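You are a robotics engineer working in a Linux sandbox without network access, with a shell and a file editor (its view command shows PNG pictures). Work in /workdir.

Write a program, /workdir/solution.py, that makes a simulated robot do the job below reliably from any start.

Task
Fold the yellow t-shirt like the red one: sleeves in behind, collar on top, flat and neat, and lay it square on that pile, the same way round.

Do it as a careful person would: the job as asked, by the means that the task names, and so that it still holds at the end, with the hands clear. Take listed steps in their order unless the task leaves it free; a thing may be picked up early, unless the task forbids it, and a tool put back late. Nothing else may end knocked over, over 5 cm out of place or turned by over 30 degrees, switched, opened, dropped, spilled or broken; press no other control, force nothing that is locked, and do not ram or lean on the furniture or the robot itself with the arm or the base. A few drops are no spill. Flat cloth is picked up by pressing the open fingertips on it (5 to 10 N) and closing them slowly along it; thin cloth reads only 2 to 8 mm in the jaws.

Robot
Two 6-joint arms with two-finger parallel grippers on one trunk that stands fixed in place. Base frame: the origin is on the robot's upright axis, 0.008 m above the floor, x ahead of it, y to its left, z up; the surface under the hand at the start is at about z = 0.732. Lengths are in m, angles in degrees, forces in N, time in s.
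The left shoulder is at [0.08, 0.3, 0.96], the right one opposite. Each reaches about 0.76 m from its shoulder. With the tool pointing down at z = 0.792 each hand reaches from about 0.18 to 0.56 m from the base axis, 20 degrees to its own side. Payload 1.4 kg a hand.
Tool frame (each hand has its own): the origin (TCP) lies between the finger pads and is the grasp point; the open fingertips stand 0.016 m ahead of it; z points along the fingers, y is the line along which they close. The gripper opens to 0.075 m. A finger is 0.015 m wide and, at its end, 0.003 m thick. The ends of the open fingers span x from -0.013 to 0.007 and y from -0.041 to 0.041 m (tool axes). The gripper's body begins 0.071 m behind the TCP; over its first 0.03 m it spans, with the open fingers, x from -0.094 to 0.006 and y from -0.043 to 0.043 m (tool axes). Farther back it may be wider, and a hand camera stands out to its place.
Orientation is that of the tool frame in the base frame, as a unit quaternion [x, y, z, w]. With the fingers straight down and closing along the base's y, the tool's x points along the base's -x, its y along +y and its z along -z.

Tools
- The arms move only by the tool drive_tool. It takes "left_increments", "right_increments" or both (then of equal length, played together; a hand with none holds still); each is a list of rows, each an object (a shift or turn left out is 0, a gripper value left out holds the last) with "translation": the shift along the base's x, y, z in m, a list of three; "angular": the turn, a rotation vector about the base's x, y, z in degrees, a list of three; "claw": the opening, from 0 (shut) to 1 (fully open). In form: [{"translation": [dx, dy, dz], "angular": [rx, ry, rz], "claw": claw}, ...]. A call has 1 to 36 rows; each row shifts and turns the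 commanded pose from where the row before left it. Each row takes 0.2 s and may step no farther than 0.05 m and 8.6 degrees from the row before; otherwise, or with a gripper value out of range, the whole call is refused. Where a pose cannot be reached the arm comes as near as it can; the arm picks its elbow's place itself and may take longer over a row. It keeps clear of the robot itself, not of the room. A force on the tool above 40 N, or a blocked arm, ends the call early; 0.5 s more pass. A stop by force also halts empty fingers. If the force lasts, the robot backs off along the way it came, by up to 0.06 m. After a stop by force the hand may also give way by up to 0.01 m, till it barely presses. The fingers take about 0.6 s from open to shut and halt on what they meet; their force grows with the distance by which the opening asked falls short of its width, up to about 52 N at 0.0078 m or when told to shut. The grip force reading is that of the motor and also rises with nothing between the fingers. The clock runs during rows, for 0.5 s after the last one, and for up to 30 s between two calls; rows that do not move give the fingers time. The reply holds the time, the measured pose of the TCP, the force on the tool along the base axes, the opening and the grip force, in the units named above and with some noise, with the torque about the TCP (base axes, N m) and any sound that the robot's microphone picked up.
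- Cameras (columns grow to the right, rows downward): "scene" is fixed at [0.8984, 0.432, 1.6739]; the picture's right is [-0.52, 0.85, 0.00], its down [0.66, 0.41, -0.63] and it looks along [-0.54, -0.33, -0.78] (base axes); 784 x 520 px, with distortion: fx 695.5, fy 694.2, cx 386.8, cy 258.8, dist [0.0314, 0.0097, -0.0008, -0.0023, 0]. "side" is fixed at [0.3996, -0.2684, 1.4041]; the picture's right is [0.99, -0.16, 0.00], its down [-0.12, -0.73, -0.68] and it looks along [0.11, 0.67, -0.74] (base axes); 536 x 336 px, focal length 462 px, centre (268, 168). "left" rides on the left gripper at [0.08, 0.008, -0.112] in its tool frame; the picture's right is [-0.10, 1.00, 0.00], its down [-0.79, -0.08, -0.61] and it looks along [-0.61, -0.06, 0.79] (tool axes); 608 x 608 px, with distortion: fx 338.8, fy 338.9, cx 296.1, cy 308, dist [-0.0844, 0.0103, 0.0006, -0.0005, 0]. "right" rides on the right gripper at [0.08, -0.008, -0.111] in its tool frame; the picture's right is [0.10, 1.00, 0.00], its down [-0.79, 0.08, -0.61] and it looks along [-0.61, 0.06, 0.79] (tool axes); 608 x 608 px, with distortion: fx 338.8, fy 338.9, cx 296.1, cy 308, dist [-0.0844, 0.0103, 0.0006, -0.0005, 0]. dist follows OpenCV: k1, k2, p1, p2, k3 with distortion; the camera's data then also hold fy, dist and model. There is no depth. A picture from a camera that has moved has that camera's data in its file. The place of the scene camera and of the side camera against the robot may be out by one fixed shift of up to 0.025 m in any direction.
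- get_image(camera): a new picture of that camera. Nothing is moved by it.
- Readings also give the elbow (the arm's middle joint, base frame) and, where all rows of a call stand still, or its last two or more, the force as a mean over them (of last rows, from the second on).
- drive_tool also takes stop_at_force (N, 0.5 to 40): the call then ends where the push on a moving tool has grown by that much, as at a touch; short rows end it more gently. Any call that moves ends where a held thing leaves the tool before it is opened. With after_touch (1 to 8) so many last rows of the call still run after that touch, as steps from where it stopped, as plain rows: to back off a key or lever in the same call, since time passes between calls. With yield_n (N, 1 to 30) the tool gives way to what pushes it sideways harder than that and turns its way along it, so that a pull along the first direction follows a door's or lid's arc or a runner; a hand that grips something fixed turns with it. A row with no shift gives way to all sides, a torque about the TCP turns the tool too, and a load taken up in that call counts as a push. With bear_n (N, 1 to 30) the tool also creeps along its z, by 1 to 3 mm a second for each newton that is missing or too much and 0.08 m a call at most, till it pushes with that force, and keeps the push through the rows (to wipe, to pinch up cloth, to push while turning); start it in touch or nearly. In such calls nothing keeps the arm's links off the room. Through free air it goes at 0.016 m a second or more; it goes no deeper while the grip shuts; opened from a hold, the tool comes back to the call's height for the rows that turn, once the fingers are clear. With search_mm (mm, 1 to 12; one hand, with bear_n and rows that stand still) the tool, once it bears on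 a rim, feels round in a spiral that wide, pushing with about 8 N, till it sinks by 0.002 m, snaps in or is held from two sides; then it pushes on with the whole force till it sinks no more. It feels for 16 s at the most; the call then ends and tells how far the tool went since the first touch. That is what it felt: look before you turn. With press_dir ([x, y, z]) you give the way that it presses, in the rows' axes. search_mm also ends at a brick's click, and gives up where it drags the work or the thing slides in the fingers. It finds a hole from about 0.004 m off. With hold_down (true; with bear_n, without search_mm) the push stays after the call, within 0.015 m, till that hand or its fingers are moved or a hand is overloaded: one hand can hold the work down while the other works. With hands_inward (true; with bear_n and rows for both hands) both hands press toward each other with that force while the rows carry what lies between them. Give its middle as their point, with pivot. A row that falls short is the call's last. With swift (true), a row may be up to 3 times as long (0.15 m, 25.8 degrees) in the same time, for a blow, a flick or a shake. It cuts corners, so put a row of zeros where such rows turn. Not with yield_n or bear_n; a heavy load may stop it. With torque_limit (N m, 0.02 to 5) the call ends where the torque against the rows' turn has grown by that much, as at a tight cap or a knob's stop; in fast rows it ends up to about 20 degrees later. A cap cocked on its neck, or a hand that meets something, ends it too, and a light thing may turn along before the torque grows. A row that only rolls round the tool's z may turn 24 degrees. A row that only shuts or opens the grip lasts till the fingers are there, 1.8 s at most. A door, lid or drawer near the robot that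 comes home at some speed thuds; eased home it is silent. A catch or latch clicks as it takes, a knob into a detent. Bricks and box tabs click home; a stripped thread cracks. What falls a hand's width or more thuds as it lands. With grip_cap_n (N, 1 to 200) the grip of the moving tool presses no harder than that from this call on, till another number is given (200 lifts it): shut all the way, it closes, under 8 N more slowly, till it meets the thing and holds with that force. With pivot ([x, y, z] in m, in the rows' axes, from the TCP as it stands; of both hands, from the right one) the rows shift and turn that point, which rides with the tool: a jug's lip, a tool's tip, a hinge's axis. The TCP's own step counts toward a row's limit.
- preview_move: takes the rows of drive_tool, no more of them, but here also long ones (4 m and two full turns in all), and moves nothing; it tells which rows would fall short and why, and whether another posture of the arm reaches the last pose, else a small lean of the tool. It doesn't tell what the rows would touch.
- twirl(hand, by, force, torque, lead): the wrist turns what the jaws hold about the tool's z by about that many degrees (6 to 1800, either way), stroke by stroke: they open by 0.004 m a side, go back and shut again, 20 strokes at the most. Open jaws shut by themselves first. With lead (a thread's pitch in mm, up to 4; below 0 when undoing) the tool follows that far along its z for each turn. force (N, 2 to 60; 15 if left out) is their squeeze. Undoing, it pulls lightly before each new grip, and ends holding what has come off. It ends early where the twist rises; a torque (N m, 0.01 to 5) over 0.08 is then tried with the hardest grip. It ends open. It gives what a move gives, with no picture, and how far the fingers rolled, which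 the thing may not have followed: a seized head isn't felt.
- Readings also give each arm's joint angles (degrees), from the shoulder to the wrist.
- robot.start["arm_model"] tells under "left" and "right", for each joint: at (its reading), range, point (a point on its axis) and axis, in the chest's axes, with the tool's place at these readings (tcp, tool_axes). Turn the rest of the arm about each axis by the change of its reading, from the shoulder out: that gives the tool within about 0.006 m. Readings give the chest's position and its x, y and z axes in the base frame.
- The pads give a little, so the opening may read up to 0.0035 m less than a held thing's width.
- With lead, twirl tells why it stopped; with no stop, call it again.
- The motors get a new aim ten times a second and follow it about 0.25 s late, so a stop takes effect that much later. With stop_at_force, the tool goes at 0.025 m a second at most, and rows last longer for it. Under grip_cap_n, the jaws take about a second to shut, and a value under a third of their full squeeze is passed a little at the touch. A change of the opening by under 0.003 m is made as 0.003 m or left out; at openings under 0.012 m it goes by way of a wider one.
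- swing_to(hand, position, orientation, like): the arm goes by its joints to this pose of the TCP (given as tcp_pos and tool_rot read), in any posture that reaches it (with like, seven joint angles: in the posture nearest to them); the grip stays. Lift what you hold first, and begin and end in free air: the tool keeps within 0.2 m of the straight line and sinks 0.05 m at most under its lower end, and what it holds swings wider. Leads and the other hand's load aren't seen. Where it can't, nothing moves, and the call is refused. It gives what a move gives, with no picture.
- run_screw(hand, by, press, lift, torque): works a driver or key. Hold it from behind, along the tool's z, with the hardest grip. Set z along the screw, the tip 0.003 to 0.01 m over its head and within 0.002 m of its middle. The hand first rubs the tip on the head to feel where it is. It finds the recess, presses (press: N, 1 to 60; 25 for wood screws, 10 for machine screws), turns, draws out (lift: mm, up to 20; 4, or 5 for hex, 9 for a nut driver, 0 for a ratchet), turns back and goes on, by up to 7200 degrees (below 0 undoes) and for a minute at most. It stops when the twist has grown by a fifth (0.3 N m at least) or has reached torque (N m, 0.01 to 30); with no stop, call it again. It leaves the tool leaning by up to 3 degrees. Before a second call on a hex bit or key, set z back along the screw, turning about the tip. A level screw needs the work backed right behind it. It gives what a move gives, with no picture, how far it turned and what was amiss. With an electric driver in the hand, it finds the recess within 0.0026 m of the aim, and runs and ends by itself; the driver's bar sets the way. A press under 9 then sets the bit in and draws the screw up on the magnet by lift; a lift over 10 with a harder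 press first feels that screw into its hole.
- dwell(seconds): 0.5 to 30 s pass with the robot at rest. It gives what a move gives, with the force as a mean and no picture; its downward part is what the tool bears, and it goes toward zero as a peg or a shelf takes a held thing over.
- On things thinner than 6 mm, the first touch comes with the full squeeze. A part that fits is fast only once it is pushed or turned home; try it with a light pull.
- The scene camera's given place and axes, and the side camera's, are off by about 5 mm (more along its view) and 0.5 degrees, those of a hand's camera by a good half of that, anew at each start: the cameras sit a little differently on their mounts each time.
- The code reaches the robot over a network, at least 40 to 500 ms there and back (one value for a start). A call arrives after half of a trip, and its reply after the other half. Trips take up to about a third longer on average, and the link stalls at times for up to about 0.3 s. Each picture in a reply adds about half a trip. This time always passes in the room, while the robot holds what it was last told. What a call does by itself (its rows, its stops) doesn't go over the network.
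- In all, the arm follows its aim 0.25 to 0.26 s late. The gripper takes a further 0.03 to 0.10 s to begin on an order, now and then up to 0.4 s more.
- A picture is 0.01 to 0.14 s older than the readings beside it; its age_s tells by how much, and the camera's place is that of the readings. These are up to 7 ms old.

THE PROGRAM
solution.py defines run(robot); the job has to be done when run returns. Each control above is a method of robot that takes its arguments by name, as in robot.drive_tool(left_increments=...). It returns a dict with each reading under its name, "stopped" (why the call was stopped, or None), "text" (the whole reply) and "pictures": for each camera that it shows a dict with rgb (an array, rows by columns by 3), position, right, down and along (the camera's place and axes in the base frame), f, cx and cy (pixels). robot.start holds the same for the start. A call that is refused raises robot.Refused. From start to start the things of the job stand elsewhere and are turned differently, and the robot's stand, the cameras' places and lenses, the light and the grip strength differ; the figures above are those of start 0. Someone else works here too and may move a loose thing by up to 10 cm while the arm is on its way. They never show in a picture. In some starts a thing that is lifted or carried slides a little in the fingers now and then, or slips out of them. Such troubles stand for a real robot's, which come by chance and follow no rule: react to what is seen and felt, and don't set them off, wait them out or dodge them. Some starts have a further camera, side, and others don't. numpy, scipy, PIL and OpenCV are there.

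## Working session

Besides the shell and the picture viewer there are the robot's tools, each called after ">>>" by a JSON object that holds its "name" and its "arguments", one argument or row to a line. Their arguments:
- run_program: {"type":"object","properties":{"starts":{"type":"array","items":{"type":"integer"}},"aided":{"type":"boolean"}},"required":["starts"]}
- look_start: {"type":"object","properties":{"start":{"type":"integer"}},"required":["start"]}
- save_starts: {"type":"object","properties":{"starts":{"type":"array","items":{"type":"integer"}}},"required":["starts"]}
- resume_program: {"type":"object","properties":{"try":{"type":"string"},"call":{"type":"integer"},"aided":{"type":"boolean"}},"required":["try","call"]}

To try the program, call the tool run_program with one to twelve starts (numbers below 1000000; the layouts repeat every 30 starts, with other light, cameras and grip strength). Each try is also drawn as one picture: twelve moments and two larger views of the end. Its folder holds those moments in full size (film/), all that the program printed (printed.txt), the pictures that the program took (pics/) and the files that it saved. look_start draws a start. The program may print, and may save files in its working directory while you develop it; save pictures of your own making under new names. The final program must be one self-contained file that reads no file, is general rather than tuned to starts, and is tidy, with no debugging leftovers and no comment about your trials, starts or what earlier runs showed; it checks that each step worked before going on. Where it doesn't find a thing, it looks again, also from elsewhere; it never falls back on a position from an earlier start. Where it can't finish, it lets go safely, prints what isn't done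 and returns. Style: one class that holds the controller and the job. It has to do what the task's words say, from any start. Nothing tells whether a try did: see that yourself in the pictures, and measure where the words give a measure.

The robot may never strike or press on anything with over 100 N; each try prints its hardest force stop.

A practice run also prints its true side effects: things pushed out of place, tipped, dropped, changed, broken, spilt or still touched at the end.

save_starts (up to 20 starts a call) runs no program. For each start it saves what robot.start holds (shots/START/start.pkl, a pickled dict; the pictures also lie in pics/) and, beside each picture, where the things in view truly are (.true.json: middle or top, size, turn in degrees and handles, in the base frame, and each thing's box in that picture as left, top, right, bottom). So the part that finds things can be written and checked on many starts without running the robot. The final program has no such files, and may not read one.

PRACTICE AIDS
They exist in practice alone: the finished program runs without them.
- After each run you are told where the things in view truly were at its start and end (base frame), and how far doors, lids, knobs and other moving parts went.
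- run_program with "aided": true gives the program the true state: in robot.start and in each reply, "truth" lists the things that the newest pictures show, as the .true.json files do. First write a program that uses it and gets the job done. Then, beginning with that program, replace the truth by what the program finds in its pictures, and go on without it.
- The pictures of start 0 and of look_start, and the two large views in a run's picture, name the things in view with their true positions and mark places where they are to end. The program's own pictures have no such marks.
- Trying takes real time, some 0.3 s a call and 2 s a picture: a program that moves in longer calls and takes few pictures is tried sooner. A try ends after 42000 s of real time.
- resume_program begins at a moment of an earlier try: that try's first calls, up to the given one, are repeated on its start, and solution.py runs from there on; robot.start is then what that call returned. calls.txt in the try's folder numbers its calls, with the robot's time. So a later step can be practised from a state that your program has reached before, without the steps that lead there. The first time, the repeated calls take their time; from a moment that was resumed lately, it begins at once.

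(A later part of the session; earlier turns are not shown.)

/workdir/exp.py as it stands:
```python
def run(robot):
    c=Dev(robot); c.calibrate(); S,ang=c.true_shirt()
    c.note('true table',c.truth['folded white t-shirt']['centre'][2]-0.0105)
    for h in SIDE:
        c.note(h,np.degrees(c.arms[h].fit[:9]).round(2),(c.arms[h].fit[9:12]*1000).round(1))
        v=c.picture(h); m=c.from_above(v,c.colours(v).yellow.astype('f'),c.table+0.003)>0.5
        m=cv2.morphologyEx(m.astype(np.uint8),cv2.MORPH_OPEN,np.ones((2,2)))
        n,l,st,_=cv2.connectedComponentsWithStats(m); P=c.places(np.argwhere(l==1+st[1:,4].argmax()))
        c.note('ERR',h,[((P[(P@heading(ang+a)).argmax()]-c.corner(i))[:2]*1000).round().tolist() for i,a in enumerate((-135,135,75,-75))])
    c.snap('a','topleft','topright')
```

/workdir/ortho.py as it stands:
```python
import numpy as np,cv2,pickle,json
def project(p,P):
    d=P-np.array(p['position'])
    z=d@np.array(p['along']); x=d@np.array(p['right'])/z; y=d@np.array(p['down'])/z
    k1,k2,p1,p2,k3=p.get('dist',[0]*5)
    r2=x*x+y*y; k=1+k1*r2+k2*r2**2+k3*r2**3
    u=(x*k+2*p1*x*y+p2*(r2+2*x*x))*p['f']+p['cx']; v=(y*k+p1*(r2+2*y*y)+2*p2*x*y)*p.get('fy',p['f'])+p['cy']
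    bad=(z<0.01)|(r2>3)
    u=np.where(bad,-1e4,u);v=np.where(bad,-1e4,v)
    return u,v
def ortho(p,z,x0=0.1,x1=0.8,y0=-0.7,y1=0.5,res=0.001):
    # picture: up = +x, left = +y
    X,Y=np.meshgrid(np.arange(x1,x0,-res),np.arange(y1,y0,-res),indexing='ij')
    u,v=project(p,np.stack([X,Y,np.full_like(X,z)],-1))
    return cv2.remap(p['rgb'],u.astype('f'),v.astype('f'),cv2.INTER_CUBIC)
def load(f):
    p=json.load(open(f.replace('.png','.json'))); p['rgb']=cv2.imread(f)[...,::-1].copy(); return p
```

```bash
cd /workdir; grep -h "^cal \|^true\|ERR\|FAIL" runs/008_*/log.txt; cat runs/008_start0/log.txt | cut -c1-150 | head -48
```

```text
cal 1487 0.5649413379528492 0.7325464027074026
cal 1839 0.5647695301067608 0.7312202535126008
cal 0.5664281384685568 0.7318059637746508 [np.float64(0.7321860361904058), np.float64(0.7322481432793294)]
true table 0.7315
ERR left [[-8.0, 1.0], [10.0, -2.0], [-13.0, 3.0], [-17.0, -7.0]]
ERR right [[-8.0, 1.0], [-6.0, -4.0], [-17.0, 3.0], [-19.0, -7.0]]
cal 1094 0.4829368647990052 0.7326916897760538
cal 1722 0.5124977228941978 0.7324504834755687
cal 0.5106304001781009 0.7329556153963238 [np.float64(0.7335925194805195), np.float64(0.7335632866818059)]
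true table 0.7325
ERR left [[-5.0, 1.0], [26.0, -0.0], [-7.0, -2.0], [-15.0, -9.0]]
ERR right [[-5.0, -3.0], [-2.0, -4.0], [-15.0, -2.0], [-17.0, -13.0]]
cal 1991 0.5887976401204889 0.743697217298372
cal 2103 0.5669321453146328 0.7439866339539919
cal 0.5740332470481776 0.7430204351102045 [np.float64(0.7435364773570676), np.float64(0.7440353094519844)]
true table 0.7425
ERR left [[9.0, 4.0], [97.0, 10.0], [-6.0, 10.0], [1.0, 1.0]]
ERR right [[7.0, -0.0], [21.0, -2.0], [-12.0, 8.0], [-1.0, -1.0]]
cal 988 0.5816695011813394 0.7407579639845407
cal 1282 0.6078038555014063 0.743961811534746
cal 0.6249817657719254 0.7412740855687776 [np.float64(0.7403914661302349), np.float64(0.7376654045031188)]
true table 0.7365
ERR left [[-8.0, 1.0], [-25.0, 5.0], [-33.0, 29.0], [-11.0, 10.0]]
ERR right [[-8.0, 7.0], [-23.0, 5.0], [-41.0, 33.0], [-11.0, 18.0]]
calibrate t=2.7 real=2 
    l [0.3021 0.3595 0.2092] err [ 2.1 -0.5 -0.8] [-0.1 -0.  -0. ] F [1.1, 0.3, 0.8] w 0.0749 0.1 q [-13   4 104  72  90  -3]
    r [ 0.2989 -0.3586  0.2098] err [-1.1  1.4 -0.2] [ 0.   0.1 -0.2] F [-2.8, 1.7, -2.3] w 0.0749 0.1 q [-13   3 104  72  90  -3]
calibrate t=7.1 real=6 
    l [0.3004 0.3    0.2499] err [ 0.4 -0.  -0.1] [0.1 0.1 0.2] F [0.5, 0.7, -1.4] w 0.0749 0.0 q [  5  -5 103  80  86 -60]
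    r [ 0.3002 -0.3012  0.2491] err [ 0.2 -1.2 -0.9] [-0.   0.4 -0.2] F [0.3, -0.5, -0.3] w 0.0749 0.0 q [  5  -5 103  80  86 -60]
calibrate t=10.4 real=10 
    l [0.4414 0.2611 0.2413] err [1.4 1.1 1.3] [ 0.2  0.  -0.1] F [-0.5, 0.9, -0.5] w 0.0749 0.2 q [  8  13  87  66  83 -77]
    r [ 0.4396 -0.2599  0.2398] err [-0.4  0.1 -0.2] [-0.2  0.2 -0.1] F [-0.1, -0.1, 0.3] w 0.0749 0.1 q [  9  13  87  66  83 -76]
calibrate t=14.6 real=14 
    l [0.36   0.171  0.1891] err [-0.   1.  -0.9] [ 0.1 -0.   0.1] F [-0.4, -0.1, -0.7] w 0.0749 0.0 q [ 28  22  86  73 100   8]
    r [ 0.3589 -0.1702  0.1902] err [-1.1 -0.2  0.2] [0.3 0.1 0.1] F [-0.3, -1.4, 0.6] w 0.0749 0.0 q [ 28  22  86  73 100   8]
calibrate t=18.6 real=18 
    l [0.2993 0.1704 0.2397] err [-0.7  0.4 -0.3] [-0.1  0.2  0.1] F [1.6, -0.8, 1.2] w 0.0749 0.0 q [ 21 -13 114  61  90  58]
    r [ 0.2995 -0.1702  0.2397] err [-0.5 -0.2 -0.3] [0.1 0.1 0.1] F [2.1, 1.3, 2.1] w 0.0749 0.1 q [ 21 -13 114  61  90  57]
calibrate t=21.9 real=22 
    l [0.4185 0.2812 0.179 ] err [-1.5  1.2 -1. ] [0.4 0.1 0.1] F [-3.2, -0.4, -1.1] w 0.0749 0.1 q [ -7  15 100  52  69  -2]
    r [ 0.4196 -0.2803  0.1812] err [-0.4 -0.3  1.2] [-0.3 -0.1 -0.1] F [-2.5, 1.0, -0.6] w 0.0749 0.1 q [-7 15 99 52 69 -2]
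calibrate t=25.3 real=25 
    l [0.2792 0.2111 0.3188] err [-0.8  1.1 -1.2] [-0.4 -0.2  0.3] F [0.3, -0.4, -2.0] w 0.0749 0.0 q [ 22 -13  94  81  89  -3]
    r [ 0.2796 -0.2108  0.3174] err [-0.4 -0.8 -2.6] [ 0.3 -0.1 -0. ] F [-1.4, -1.1, -3.2] w 0.0749 0.1 q [ 22 -12  94  80  89  -3]
cal 1487 0.5649413379528492 0.7325464027074026
cal 1839 0.5647695301067608 0.7312202535126008
touch_table t=33.3 real=35 
    l [0.4349 0.3667 0.0258] err [0.9 0.7 0.8] [ 0.1 -0.1 -0.1] F [0.5, -1.1, 0.9] w 0.0 40.1 q [-11  45  90  44  88   2]
touch_table t=38.0 real=38 
    l [0.4324 0.3661 0.1163] err [-1.6  0.1 -3.7] [0.4 0.4 0.7] F [-0.8, -0.2, -1.6] w 0.0 40.2 q [-11  37  82  61  89   3]
calibrate t=40.5 real=39 
    l [0.2787 0.2101 0.3274] err [-1.3  0.1 -1.4] [-0.1  0.3  0.8] F [0.5, 0.1, -1.8] w 0.0749 0.0 q [ 21 -12  93  81  87   0]
touch_table t=43.3 real=42 
    r [ 0.4278 -0.2027  0.0215] err [-0.2  1.3 -3.5] [0.3 0.1 0.2] F [1.4, 0.5, 0.4] w 0.0 40.2 q [15 46 90 43 90  3]
touch_table t=48.0 real=45 
    r [ 0.4269 -0.204   0.1147] err [-1.1  0.  -5.3] [0.1 0.3 0.2] F [0.0, 0.5, -0.6] w 0.0 40.4 q [15 37 82 60 91  3]
calibrate t=50.4 real=47 
    r [ 0.2807 -0.2081  0.3282] err [ 0.7  1.9 -0.6] [ 0.2 -0.3  0.3] F [0.9, 0.2, 0.2] w 0.0749 0.2 q [ 23 -12  92  80  90   0]
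cal 0.5664281384685568 0.7318059637746508 [np.float64(0.7321860361904058), np.float64(0.7322481432793294)]
true table 0.7315
left [ 0.88 -0.56 -0.03  0.    1.77 -2.19  0.03  0.09  0.09] [ 1.2 -2.6 -7.6]
ERR left [[-8.0, 1.0], [10.0, -2.0], [-13.0, 3.0], [-17.0, -7.0]]
right [-0.42 -0.43  0.12  0.68 -0.8  -2.9   0.02  0.16  0.08] [-4.  -3.1 -0.2]
ERR right [[-8.0, 1.0], [-6.0, -4.0], [-17.0, 3.0], [-19.0, -7.0]]
SNAP a [[0.268, 0.023, 0.734], [0.278, 0.324, 0.735], [0.587, 0.393, 0.735], [0.571, -0.067, 0.735]] [0.658, 0.161, 0.734] top 0.009 1.0
```

```bash
cd /workdir && ls && cat mk.sh && cat src/a_head.py
```

```text
cal.py
cal2.py
cal3.py
exp.py
fin.py
free1.pkl
free10.pkl
free14.pkl
free44.pkl
free9.pkl
kin.py
lib.py
mk.sh
mont.py
ortho.py
pics
runs
shots
solution.py
src
start0
tab.py
cd /workdir; cat src/a_head.py $(ls src/b_*.py 2>/dev/null) src/dev.py exp.py > solution.py; python3 -c "import solution"; date
"""Folds a t-shirt that lies back up and lays it on a pile of folded ones."""
from types import SimpleNamespace as Record

import cv2
import numpy as np
from scipy.spatial.transform import Rotation

UP = np.array([0.0, 0.0, 1.0])
SIDE = {"left": 1, "right": -1}
OTHER = {"left": "right", "right": "left"}

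OPEN = 0.075                                        # widest opening of the jaws
TIP = np.array([-0.003, 0.0, 0.016])                # between the fingertips, tool frame
STIFFNESS = np.array([80.0, 80, 80, 10, 10, 10])    # of the joints, N m / rad
STICTION = np.radians([0.13, 0.38, 0.38, 0.2, 0.25, 0.25])

CELL = 0.002                                        # of the top-down map
MAP_X, MAP_Y = np.meshgrid(np.arange(0.9, 0.08, -CELL), np.arange(0.7, -0.8, -CELL), indexing="ij")


def heading(degrees):
    return np.array([np.cos(np.radians(degrees)), np.sin(np.radians(degrees)), 0.0])


def bearing(vector):
    return np.degrees(np.arctan2(vector[1], vector[0]))


def wrap(degrees):
    return (degrees + 180) % 360 - 180


def attitude(yaw, pitch=0.0, roll=0.0):
    """Fingers down, hand facing yaw; they lean ahead by pitch and to its left by roll."""
    return Rotation.from_euler("ZXY", [yaw, roll, -pitch], degrees=True).as_matrix() * [-1, 1, -1]


def turn(rotvec):
    return cv2.Rodrigues(np.asarray(rotvec, float))[0]


def turn_between(start, end):
    return Rotation.from_matrix(end @ start.T).as_rotvec()


def pose(tip, axes, width, press=0.0, rows=1):
    """A waypoint: true fingertip place, tool axes, opening, downward push in N, fewest rows."""
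    return Record(tip=np.array(tip, float), axes=axes, width=width, press=press, rows=rows)


class ShirtFolder:
    def __init__(self, robot):
        self.robot = robot
        self.reading = robot.start
        self.table = 0.74
        self.arms = {hand: self.build_arm(hand) for hand in SIDE}
        for hand in SIDE:
            self.resync(hand)

    # ------------------------------------------------------------------ kinematics

    def build_arm(self, hand):
        model = self.robot.start["arm_model"][hand]
        chest = np.array(self.robot.start["chest position"])
        used = [i for i, axis in enumerate(model["axis"]) if np.linalg.norm(axis) > 0.5]
        axis = np.array(model["axis"])[used]
        axes = Rotation.from_matrix(np.array(model["tool_axes"]).T).as_matrix()
        return Record(used=used, at=np.radians(model["at"])[used], range=np.radians(model["range"])[used],
                      point=np.array(model["point"])[used] + chest,
                      axis=axis / np.linalg.norm(axis, axis=1)[:, None],
                      tip=np.array(model["tcp"]) + chest + axes @ TIP, axes=axes,
                      fit=np.zeros(15), way=np.zeros(6), width=OPEN)

    def joints(self, hand):
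        return np.radians(self.reading[hand + "_joint angles"])[self.arms[hand].used]

    def forward(self, hand, q):
        """Fingertip, tool axes, Jacobian at the fingertip and the joints' places."""
        arm = self.arms[hand]
        rot, shift, points, axes = np.eye(3), np.zeros(3), np.zeros((6, 3)), np.zeros((6, 3))
        for i in range(6):
            points[i], axes[i] = rot @ arm.point[i] + shift, rot @ arm.axis[i]
            rot = rot @ turn(arm.axis[i] * (q[i] - arm.at[i]))
            shift = points[i] - rot @ arm.point[i]
        tip = rot @ arm.tip + shift
        return tip, rot @ arm.axes, np.vstack([np.cross(axes, tip - points).T, axes.T]), points

    def inverse(self, hand, tip, axes, q=None):
        """Joint angles for a pose, and whether they reach it."""
        arm = self.arms[hand]
        if q is None:
            swing = np.radians(bearing(tip - arm.point[0])) * arm.axis[0, 2]
            q = np.r_[swing, np.radians([35, 90, 40, 90, 0])]
        weight = np.array([1, 1, 1, 0.2, 0.2, 0.2])
        for _ in range(25):
            at, at_axes, jacobian, _ = self.forward(hand, q)
            error = np.r_[tip - at, turn_between(at_axes, axes)] * weight
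            if np.linalg.norm(error) < 2e-4:
                return q, True
            jacobian = jacobian * weight[:, None]
            step = np.linalg.solve(jacobian.T @ jacobian + 1e-4 * np.eye(6), jacobian.T @ error)
            q = np.clip(q + step * min(1, 0.5 / np.abs(step).max()), *arm.range.T)
        return q, False

    def error_terms(self, hand, q):
        """Maps an arm's fit (six zero errors, three sags under gravity) to joint errors."""
        tip, _, jacobian, points = self.forward(hand, q)
        masses = np.array([1.0, 0.6, 0.4, 0.4, 0.6])
        centres = np.vstack([points[2:], (tip + points[5]) / 2])
        terms = np.eye(6, 9)
        for j in (1, 2, 3):
            lever = masses[j - 1:] @ (centres[j - 1:] - points[j])
            terms[j, 5 + j] = np.cross(lever, -9.8 * UP) @ jacobian[3:, j]
        return terms

    def joint_error(self, hand, q):
        return self.error_terms(hand, q) @ self.arms[hand].fit[:9]

    def true_pose(self, hand):
        q = self.joints(hand)
        twist = self.forward(hand, q)[2] @ self.joint_error(hand, q)
        axes = Rotation.from_quat(self.reading[hand + "_tool_rot"]).as_matrix()
        tip = self.reading[hand + "_tcp_pos"] + axes @ TIP
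        return pose(tip + twist[:3], turn(twist[3:]) @ axes, self.arms[hand].width)

    def comfortable(self, hand, tip, axes, folded=140):
        """Whether a pose is reached well inside the joints' ranges and clear of the trunk."""
        q, reached = self.inverse(hand, tip, axes)
        if not reached:
            return False
        q = q - self.joint_error(hand, q)
        low, high = self.arms[hand].range.T
        if np.any(q < low + np.radians([5, 5, 22, 5, 12, 4])) or np.any(q > high - np.radians([5, 5, 5, 4, 12, 4])):
            return False
        points = self.forward(hand, q)[3]
        parts = [(points[3], 0.06), (points[5], 0.055), (tip + axes @ [0.085, 0, -0.135], 0.04),
                 (tip + axes @ [-0.045, 0.04, -0.105], 0.05), (tip + axes @ [-0.045, -0.04, -0.105], 0.05)]
        shelf = self.arms[hand].point[0] + [0.095, 0, -0.065]
        clear = all(np.linalg.norm(np.maximum(part - shelf, 0)[::2]) > radius for part, radius in parts)
        return clear and q[2] < np.radians(folded)

    # ---------------------------------------------------------------------- motion

    def resync(self, hand):
        """Takes the measured pose as the commanded one, as the robot does after a stop."""
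        arm = self.arms[hand]
        arm.command = (np.array(self.reading[hand + "_tcp_pos"]),
                       Rotation.from_quat(self.reading[hand + "_tool_rot"]).as_matrix())
        arm.goal = self.true_pose(hand)
        arm.q = self.joints(hand) + self.joint_error(hand, self.joints(hand))
        arm.way = np.zeros(6)

    def row_to(self, hand, goal):
        """One row toward a true pose, allowing for joint errors, friction and the push asked."""
        arm = self.arms[hand]
        q, _ = self.inverse(hand, goal.tip, goal.axes, arm.q)
        arm.way = np.clip(arm.way + (q - arm.q) / np.radians(0.4), -1, 1)
        tip, axes, jacobian, _ = self.forward(hand, q)
        aim = q - self.joint_error(hand, q) + STICTION * arm.way - goal.press * jacobian[2] / STIFFNESS
        aim_tip, aim_axes = self.forward(hand, aim)[:2]
        axes = aim_axes @ axes.T @ goal.axes
        tcp = goal.tip + aim_tip - tip - axes @ TIP
        shift, spin = tcp - arm.command[0], turn_between(arm.command[1], axes)
        shift *= min(1, 0.0495 / (np.linalg.norm(shift) + 1e-9))
        spin *= min(1, np.radians(8.5) / (np.linalg.norm(spin) + 1e-9))
        row = {"translation": shift.tolist(), "angular": np.degrees(spin).tolist()}
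        if goal.width != arm.width:
            row["claw"] = float(np.clip(goal.width / OPEN, 0, 1))
        arm.command = (arm.command[0] + shift, turn(spin) @ arm.command[1])
        arm.q, arm.goal, arm.width = q, goal, goal.width
        return row

    def move(self, paths, step=0.035):
        """Plays lists of waypoints, one for each hand named; False if it ended early."""
        rows = {hand: [] for hand in paths}
        for ends in zip(*paths.values()):
            starts = [self.arms[hand].goal for hand in paths]
            spins = [turn_between(a.axes, b.axes) for a, b in zip(starts, ends)]
            count = int(np.ceil(max(max(np.linalg.norm(b.tip - a.tip) / step, np.degrees(np.linalg.norm(s)) / 7.5,
                                        b.rows) for a, b, s in zip(starts, ends, spins))))
            for hand, a, b, spin in zip(paths, starts, ends, spins):
                for t in np.linspace(0, 1, count + 1)[1:]:
                    rows[hand].append(self.row_to(hand, pose(
                        a.tip + t * (b.tip - a.tip), turn(t * spin) @ a.axes,
                        a.width + t * (b.width - a.width), a.press + t * (b.press - a.press))))
        for first in range(0, max(map(len, rows.values())), 36):
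            self.reading = self.robot.drive_tool(
                **{hand + "_increments": part[first:first + 36] for hand, part in rows.items()})
            if self.reading["stopped"] or "out of reach" in self.reading["text"]:
                for hand in paths:
                    self.resync(hand)
                return False
        return True

    def touch_table(self, hand, spot):
        """Feels for the bare table at a spot; lists the touch, if there was one, for adjust."""
        arm = self.arms[hand]
        axes = attitude(bearing(spot - arm.point[0]))
        self.move({hand: [pose([*spot[:2], self.table + z], axes, 0) for z in (0.1, 0.025)]})
        self.reading = self.robot.drive_tool(
            **{hand + "_increments": [{"translation": [0, 0, -0.003]}] * 22}, stop_at_force=7)
        self.resync(hand)
        q = self.joints(hand)
        terms = self.forward(hand, q)[2][2] @ self.error_terms(hand, q)
        felt = [(hand, arm.goal.tip[2] - terms @ arm.fit[:9], terms)] if self.reading["stopped"] else []
        self.move({hand: [pose([*spot[:2], self.table + 0.12], axes, 0)]})
        return felt

    # --------------------------------------------------------------------- cameras

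    def picture(self, hand):
        """A picture of a hand's camera, with what is needed to correct its pose."""
        shot = self.robot.get_image(camera=hand)["pictures"][hand]
        place = np.array(shot["position"], float)
        axes = Rotation.from_matrix(np.array([shot["right"], shot["down"], shot["along"]]).T).as_matrix()
        q = self.joints(hand)
        _, _, jacobian, points = self.forward(hand, q)
        terms = np.zeros((6, 15))
        terms[:, :9] = np.vstack([np.cross(jacobian[3:].T, place - points).T, jacobian[3:]]) @ self.error_terms(hand, q)
        terms[:3, 9:12] = terms[3:, 12:] = axes
        return Record(hand=hand, shot=shot, rgb=np.asarray(shot["rgb"]), place=place, axes=axes, terms=terms)

    def camera_pose(self, view):
        twist = view.terms @ self.arms[view.hand].fit
        return view.place + twist[:3], turn(twist[3:]) @ view.axes

    def project(self, view, points):
        place, axes = self.camera_pose(view)
        local = ((points - place) @ axes).astype(np.float32)
        depth = np.maximum(local[..., 2], 1e-3)
        x, y = np.clip(local[..., 0] / depth, -1.6, 1.6), np.clip(local[..., 1] / depth, -1.6, 1.6)
        shot = view.shot
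        k1, k2, p1, p2, k3 = map(float, shot.get("dist", np.zeros(5)))
        r2 = x * x + y * y
        gain = 1 + r2 * (k1 + r2 * (k2 + r2 * k3))
        return ((x * gain + 2 * p1 * x * y + p2 * (r2 + 2 * x * x)) * shot["f"] + shot["cx"],
                (y * gain + p1 * (r2 + 2 * y * y) + 2 * p2 * x * y) * shot.get("fy", shot["f"]) + shot["cy"])

    def from_above(self, view, image, height):
        """An image of a view laid onto the map, as if all that it shows lay at that height."""
        columns, rows = self.project(view, np.stack([MAP_X, MAP_Y, np.full_like(MAP_X, height)], -1))
        return cv2.remap(image, columns.astype(np.float32), rows.astype(np.float32), cv2.INTER_LINEAR)

    @staticmethod
    def colours(view):
        """Masks of the yellow shirt, the red shirt and the table top."""
        hue, saturation, value = cv2.split(cv2.cvtColor(cv2.GaussianBlur(view.rgb, (0, 0), 0.8), cv2.COLOR_RGB2HSV))
        return Record(yellow=(hue >= 15) & (hue <= 38) & (saturation > 70) & (value > 60),
                      red=((hue <= 8) | (hue >= 168)) & (saturation > 95) & (value > 55),
                      table=(hue >= 90) & (hue <= 120) & (saturation > 50) & (value > 70))

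    # ----------------------------------------------------------------- calibration

    def table_grain(self, view):
        """The table's mottle in a view, from above, and where it is seen."""
        bare = cv2.erode(self.colours(view).table.astype(np.float32), np.ones((7, 7)))
        grey = np.log(cv2.GaussianBlur(view.rgb.astype(np.float32).sum(2), (0, 0), 0.8) + 10)
        grey, bare = cv2.split(self.from_above(view, cv2.merge([grey, bare]), self.table))
        near = np.hypot(MAP_X - view.place[0], MAP_Y - view.place[1]) < 2.3 * (view.place[2] - self.table)
        bare = cv2.erode(((bare > 0.99) & near).astype(np.float32), np.ones((5, 5)))
        fine, coarse = (cv2.GaussianBlur(grey * bare, (0, 0), s) / (cv2.GaussianBlur(bare, (0, 0), s) + 1e-6)
                        for s in (1, 4))
        return np.clip(fine - coarse, -0.03, 0.03) * bare, cv2.blur(bare, (37, 37))

    @staticmethod
    def match_grain(first, second, search):
        """Rows of (row, column) in one map and (row, column) of the same mottle in the other."""
        half, found = 18, []
        padded = cv2.copyMakeBorder(second[0], *[search] * 4, cv2.BORDER_CONSTANT)
        shared = ((first[1] > 0.8) & (second[1] > 0.6))[half:-half:half, half:-half:half]
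        for i, j in np.argwhere(shared) * half:
            size = 2 * half + 1
            score = cv2.matchTemplate(padded[i:i + size + 2 * search, j:j + size + 2 * search],
                                      first[0][i:i + size, j:j + size], cv2.TM_CCORR_NORMED)
            a, b = np.unravel_index(score.argmax(), score.shape)
            if score[a, b] > 0.55 and 0 < min(a, b) and max(a, b) < 2 * search:
                da, db = ((s[2] - s[0]) / (4 * s[1] - 2 * s[0] - 2 * s[2] + 1e-9)
                          for s in (score[a - 1:a + 2, b], score[a, b - 1:b + 2]))
                found.append((i + half, j + half, i + half + a + da - search, j + half + b + db - search))
        found = np.array(found).reshape(-1, 4)
        if len(found) < 7:
            return found[:0]
        warp, agree = cv2.findHomography(found[:, :2], found[:, 2:], cv2.RANSAC, 1.0)
        if warp is None or agree.sum() < 7:
            return found[:0]
        found = found[agree[:, 0] > 0]
        return found[np.linspace(0, len(found) - 1, min(len(found), 24)).astype(int)]

    def match_views(self, views, search):
        """Pairs of sight lines, in their cameras' axes, that meet on the table."""
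        grains = [self.table_grain(view) for view in views]
        indices, rays = [np.zeros((0, 2), int)], [np.zeros((0, 2, 3))]
        for i in range(len(views)):
            for j in range(i):
                found = self.match_grain(grains[i], grains[j], search)
                pair = []
                for k, cells in ((i, found[:, :2]), (j, found[:, 2:])):
                    place, axes = self.camera_pose(views[k])
                    pair.append((self.places(cells) - place) @ axes)
                indices.append(np.tile([i, j], (len(found), 1)))
                rays.append(np.stack(pair, 1))
        return np.vstack(indices), np.vstack(rays)

    def places(self, cells):
        """Places on the table of map cells given as rows of (row, column)."""
        return np.c_[[MAP_X[0, 0], MAP_Y[0, 0]] - cells * CELL, np.full(len(cells), self.table)]

    def adjust(self, views, matches, touches=()):
        """Fits both arms' errors and the table's height to matched sight lines and touches."""
        indices, rays = matches
        spread = np.array(([0.025, 0.015, 0.015] + [0.035] * 3 + [0.002] * 3 + [0.003] * 3 + [0.005] * 3) * 2 + [0.03])
        prior = np.r_[np.zeros(30), self.table]

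        def misfit(values):
            self.arms["left"].fit, self.arms["right"].fit, self.table = values[:15], values[15:30], values[30]
            places, axes = (np.array(part)[indices] for part in zip(*map(self.camera_pose, views)))
            sight = np.einsum("nkij,nkj->nki", axes, rays)
            height = places[..., 2:] - self.table
            hits = places[..., :2] - sight[..., :2] * height / sight[..., 2:]
            felt = [(z + terms @ self.arms[hand].fit[:9] - self.table) / 0.0003 for hand, z, terms in touches]
            return np.r_[((hits[:, 0] - hits[:, 1]) / height.sum(1)).ravel() / 0.002,
                         felt, 5 * (values - prior) / spread]

        values = np.r_[self.arms["left"].fit, self.arms["right"].fit, self.table]
        for _ in range(7):
            rest = misfit(values)
            slope = np.array([(misfit(values + 1e-6 * unit) - rest) / 1e-6 for unit in np.eye(31)]).T
            weight = np.where(np.arange(len(rest)) < 2 * len(rays), 1 / np.sqrt(1 + rest ** 2), 1)
            values = values - np.linalg.solve(slope.T @ (slope * weight[:, None]), slope.T @ (weight * rest))
        return np.median(np.abs(misfit(values)[:2 * len(rays)])) if len(rays) else np.inf

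    def lookout(self, hand):
        return pose([0.28, 0.21 * SIDE[hand], 1.06], attitude(-25 * SIDE[hand], 18), OPEN)

    def calibrate(self):
        """Finds how far the arms' readings are off, from the table's mottle in several views."""
        views = []
        for x, y, z, yaw, pitch, roll in ((0.30, 0.36, 0.95, 10, 0, 0), (0.30, 0.30, 0.99, -65, 5, 0),
                                          (0.44, 0.26, 0.98, -85, 10, 12), (0.36, 0.17, 0.93, -20, 0, 10),
                                          (0.30, 0.17, 0.98, 35, 10, -15), (0.42, 0.28, 0.92, 0, 15, -20)):
            self.move({hand: [pose([x, s * y, z], attitude(s * yaw, pitch, s * roll), OPEN)]
                       for hand, s in SIDE.items()})
            self.rest()
            views += [self.picture(hand) for hand in SIDE]
        self.move({hand: [self.lookout(hand)] for hand in SIDE})
        self.rest()
        views += [self.picture(hand) for hand in SIDE]
        for search in (28, 6):
            matches = self.match_views(views, search)
            quality = self.adjust(views, matches)
            self.note("cal", len(matches[0]), quality, self.table)
        bare = np.max([self.table_grain(view)[1] for view in views], 0) > 0.95
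        touches = []
        for hand, arm in self.arms.items():
            spots = self.places(np.argwhere(bare))
            away = np.linalg.norm((spots - arm.point[0])[:, :2], axis=1)
            cost = np.abs(away - 0.38) + 0.1 * np.abs(spots[:, 1] - 0.25 * SIDE[hand]) + (spots[:, 0] < 0.29)
            touches += self.touch_table(hand, spots[cost.argmin()])
            self.move({hand: [self.lookout(hand)]})
        quality = self.adjust(views, matches, touches)
        self.note("cal", quality, self.table, [t[1] for t in touches])

    def rest(self, seconds=0.5):
        self.reading = self.robot.dwell(seconds=seconds)
```

```bash
cd /workdir && cat src/dev.py && cat exp.py && ls src runs | head -150 && cat fin.py mont.py
```

```text
import os, re, time, pickle, builtins
class Dev(ShirtFolder):
    def __init__(s,robot):
        s.t0=time.time(); s.truth={}; s.n=int(re.findall(r'start(\d+)',os.getcwd())[0]); s.k=0
        s.upd(robot.start); np.set_printoptions(suppress=True,precision=4,linewidth=200)
        super().__init__(robot)
    def upd(s,r):
        for t in r.get('truth') or []: s.truth[t['name']]=t
    def note(s,*a):
        with open('log.txt','a') as f: builtins.print(*a,file=f)
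    def move(s,paths,*a,**k):
        ok=super().move(paths,*a,**k); r=s.reading
        import sys
        s.note('%s t=%.1f real=%.0f'%(sys._getframe(1).f_code.co_name,r['t'],time.time()-s.t0),'' if ok else 'FAIL '+str(r['stopped'])+str([v for k,v in r.items() if 'out of reach' in k]))
        for h in paths:
            p=s.true_pose(h);g=paths[h][-1]
            s.note('   ',h[0],(p.tip-s.table*UP).round(4),'err',((p.tip-g.tip)*1000).round(1),np.degrees(turn_between(g.axes,p.axes)).round(1),'F',r[h+'_force'],'w',r[h+'_grip_width'],r[h+'_finger_force'],'q',np.degrees(s.joints(h)).round().astype(int))
        return ok
    def picture(s,h):
        real=s.robot
        class Tap:
            def get_image(_,**k):
                r=real.get_image(**k); s.upd(r); return r
        s.robot=Tap()
        try: return super().picture(h)
        finally: s.robot=real
    def snap(s,tag,*cams,top=0.005):
        s.k+=1
        for c in cams:
            if c.startswith('top'):
                v=s.picture(c[3:]); X,Y=np.meshgrid(np.arange(0.8,0.1,-.001),np.arange(0.5,-0.7,-.001),indexing='ij')
                a,b=s.project(v,np.stack([X,Y,X*0+s.table+top],-1)); im=cv2.remap(v.rgb,a.astype('f'),b.astype('f'),cv2.INTER_CUBIC)
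            elif c in SIDE: im=s.picture(c).rgb
            else:
                try: r=s.robot.get_image(camera=c)
                except s.robot.Refused: continue
                s.upd(r); im=r['pictures'][c]['rgb']
            cv2.imwrite(f'{tag}_{c}.jpg',im[...,::-1])
        y=s.truth.get('yellow t-shirt')
        if y: s.note('SNAP',tag,y['own_corners'],y['neck'],'top %.3f'%(y['top_z']-s.table),y['lies_open'])
    def true_shirt(s):
        y=s.truth['yellow t-shirt']; c=np.array(y['own_corners']); o=(c[0]+c[1])/2; ang=bearing(np.array(y['neck'])-o); o[2]=s.table
        return (lambda u,v,z=0:o+u*heading(ang)+v*heading(ang+90)+z*UP),ang
    def corner(s,i):
        c=np.array(s.truth['yellow t-shirt']['own_corners'][i]); c[2]=s.table; return c
def run(robot):
    c=Dev(robot); c.calibrate(); S,ang=c.true_shirt()
    c.note('true table',c.truth['folded white t-shirt']['centre'][2]-0.0105)
    for h in SIDE:
        c.note(h,np.degrees(c.arms[h].fit[:9]).round(2),(c.arms[h].fit[9:12]*1000).round(1))
        v=c.picture(h); m=c.from_above(v,c.colours(v).yellow.astype('f'),c.table+0.003)>0.5
        m=cv2.morphologyEx(m.astype(np.uint8),cv2.MORPH_OPEN,np.ones((2,2)))
        n,l,st,_=cv2.connectedComponentsWithStats(m); P=c.places(np.argwhere(l==1+st[1:,4].argmax()))
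        c.note('ERR',h,[((P[(P@heading(ang+a)).argmax()]-c.corner(i))[:2]*1000).round().tolist() for i,a in enumerate((-135,135,75,-75))])
    c.snap('a','topleft','topright')
runs:
002_start9
003_start9
004_start14
005_start104
005_start44
005_start74
006_start104
006_start134
006_start14
006_start164
006_start194
006_start224
006_start254
006_start284
006_start314
006_start344
006_start44
006_start74
007_start1
007_start10
007_start14
007_start44
007_start9
008_start0
008_start12
008_start18
008_start6

src:
a_head.py
dev.py
import sys,glob,re
from ortho import *
# usage: fin.py runprefix cam [x0 x1 y0 y1 res cols]: ortho view of last picture of that camera
pre,cam=sys.argv[1:3]; a=[float(x) for x in sys.argv[3:]] or [0.2,0.72,-0.2,0.4,0.0014,4]
ims=[]
for d in sorted(glob.glob(f'runs/{pre}_*'),key=lambda d:int(re.findall(r'start(\d+)',d)[0])):
    f=sorted(glob.glob(f'{d}/pics/*_{cam}.png'))[-1]
    m=ortho(load(f),0.742,*a[:5])[...,::-1].copy()
    cv2.putText(m,d[5:],(4,16),0,0.5,(255,255,255),1); ims.append(m)
c=int(a[5])
while len(ims)%c: ims.append(ims[0]*0)
cv2.imwrite('pics/m.png',np.vstack([np.hstack(ims[i:i+c]) for i in range(0,len(ims),c)]))
import sys,cv2,numpy as np,glob,os
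# usage: mont.py out cols height files...
out,cols,h=sys.argv[1],int(sys.argv[2]),int(sys.argv[3])
ims=[]
for f in sys.argv[4:]:
    m=cv2.imread(f); m=cv2.resize(m,(int(m.shape[1]*h/m.shape[0]),h),interpolation=cv2.INTER_AREA if h<m.shape[0] else cv2.INTER_CUBIC)
    t=os.path.basename(f)[:-4]
    if len(set(os.path.dirname(g) for g in sys.argv[4:]))>1: t=f.split('/')[1]+' '+t
    cv2.putText(m,t,(4,16),0,0.5,(0,0,0),3);cv2.putText(m,t,(4,16),0,0.5,(255,255,255),1); ims.append(m)
rows=[np.hstack(ims[i:i+cols]) for i in range(0,len(ims),cols)]
W=max(r.shape[1] for r in rows)
cv2.imwrite(out,np.vstack([np.pad(r,((0,0),(0,W-r.shape[1]),(0,0))) for r in rows]))
```

```bash
cd /workdir && python3 mont.py pics/m.png 2 420 runs/008_start0/a_top*.jpg runs/008_start6/a_top*.jpg && grep -E "cal|ERR|true|left|right" runs/008_start{0,6}/log.txt | grep -v calibrate
```

```text
runs/008_start0/log.txt:cal 1487 0.5649413379528492 0.7325464027074026
runs/008_start0/log.txt:cal 1839 0.5647695301067608 0.7312202535126008
runs/008_start0/log.txt:cal 0.5664281384685568 0.7318059637746508 [np.float64(0.7321860361904058), np.float64(0.7322481432793294)]
runs/008_start0/log.txt:true table 0.7315
runs/008_start0/log.txt:left [ 0.88 -0.56 -0.03  0.    1.77 -2.19  0.03  0.09  0.09] [ 1.2 -2.6 -7.6]
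runs/008_start0/log.txt:ERR left [[-8.0, 1.0], [10.0, -2.0], [-13.0, 3.0], [-17.0, -7.0]]
runs/008_start0/log.txt:right [-0.42 -0.43  0.12  0.68 -0.8  -2.9   0.02  0.16  0.08] [-4.  -3.1 -0.2]
runs/008_start0/log.txt:ERR right [[-8.0, 1.0], [-6.0, -4.0], [-17.0, 3.0], [-19.0, -7.0]]
runs/008_start6/log.txt:cal 988 0.5816695011813394 0.7407579639845407
runs/008_start6/log.txt:cal 1282 0.6078038555014063 0.743961811534746
runs/008_start6/log.txt:cal 0.6249817657719254 0.7412740855687776 [np.float64(0.7403914661302349), np.float64(0.7376654045031188)]
runs/008_start6/log.txt:true table 0.7365
runs/008_start6/log.txt:left [-3.82 -0.05 -0.55  7.25 -1.58  1.08 -0.01  0.23  0.28] [-2.   5.  -1.4]
runs/008_start6/log.txt:ERR left [[-8.0, 1.0], [-25.0, 5.0], [-33.0, 29.0], [-11.0, 10.0]]
runs/008_start6/log.txt:right [ 2.42 -0.95 -0.23  0.05 -0.7   2.35  0.06  0.06  0.17] [-1.3 -2.  -5.4]
runs/008_start6/log.txt:ERR right [[-8.0, 7.0], [-23.0, 5.0], [-41.0, 33.0], [-11.0, 18.0]]
```

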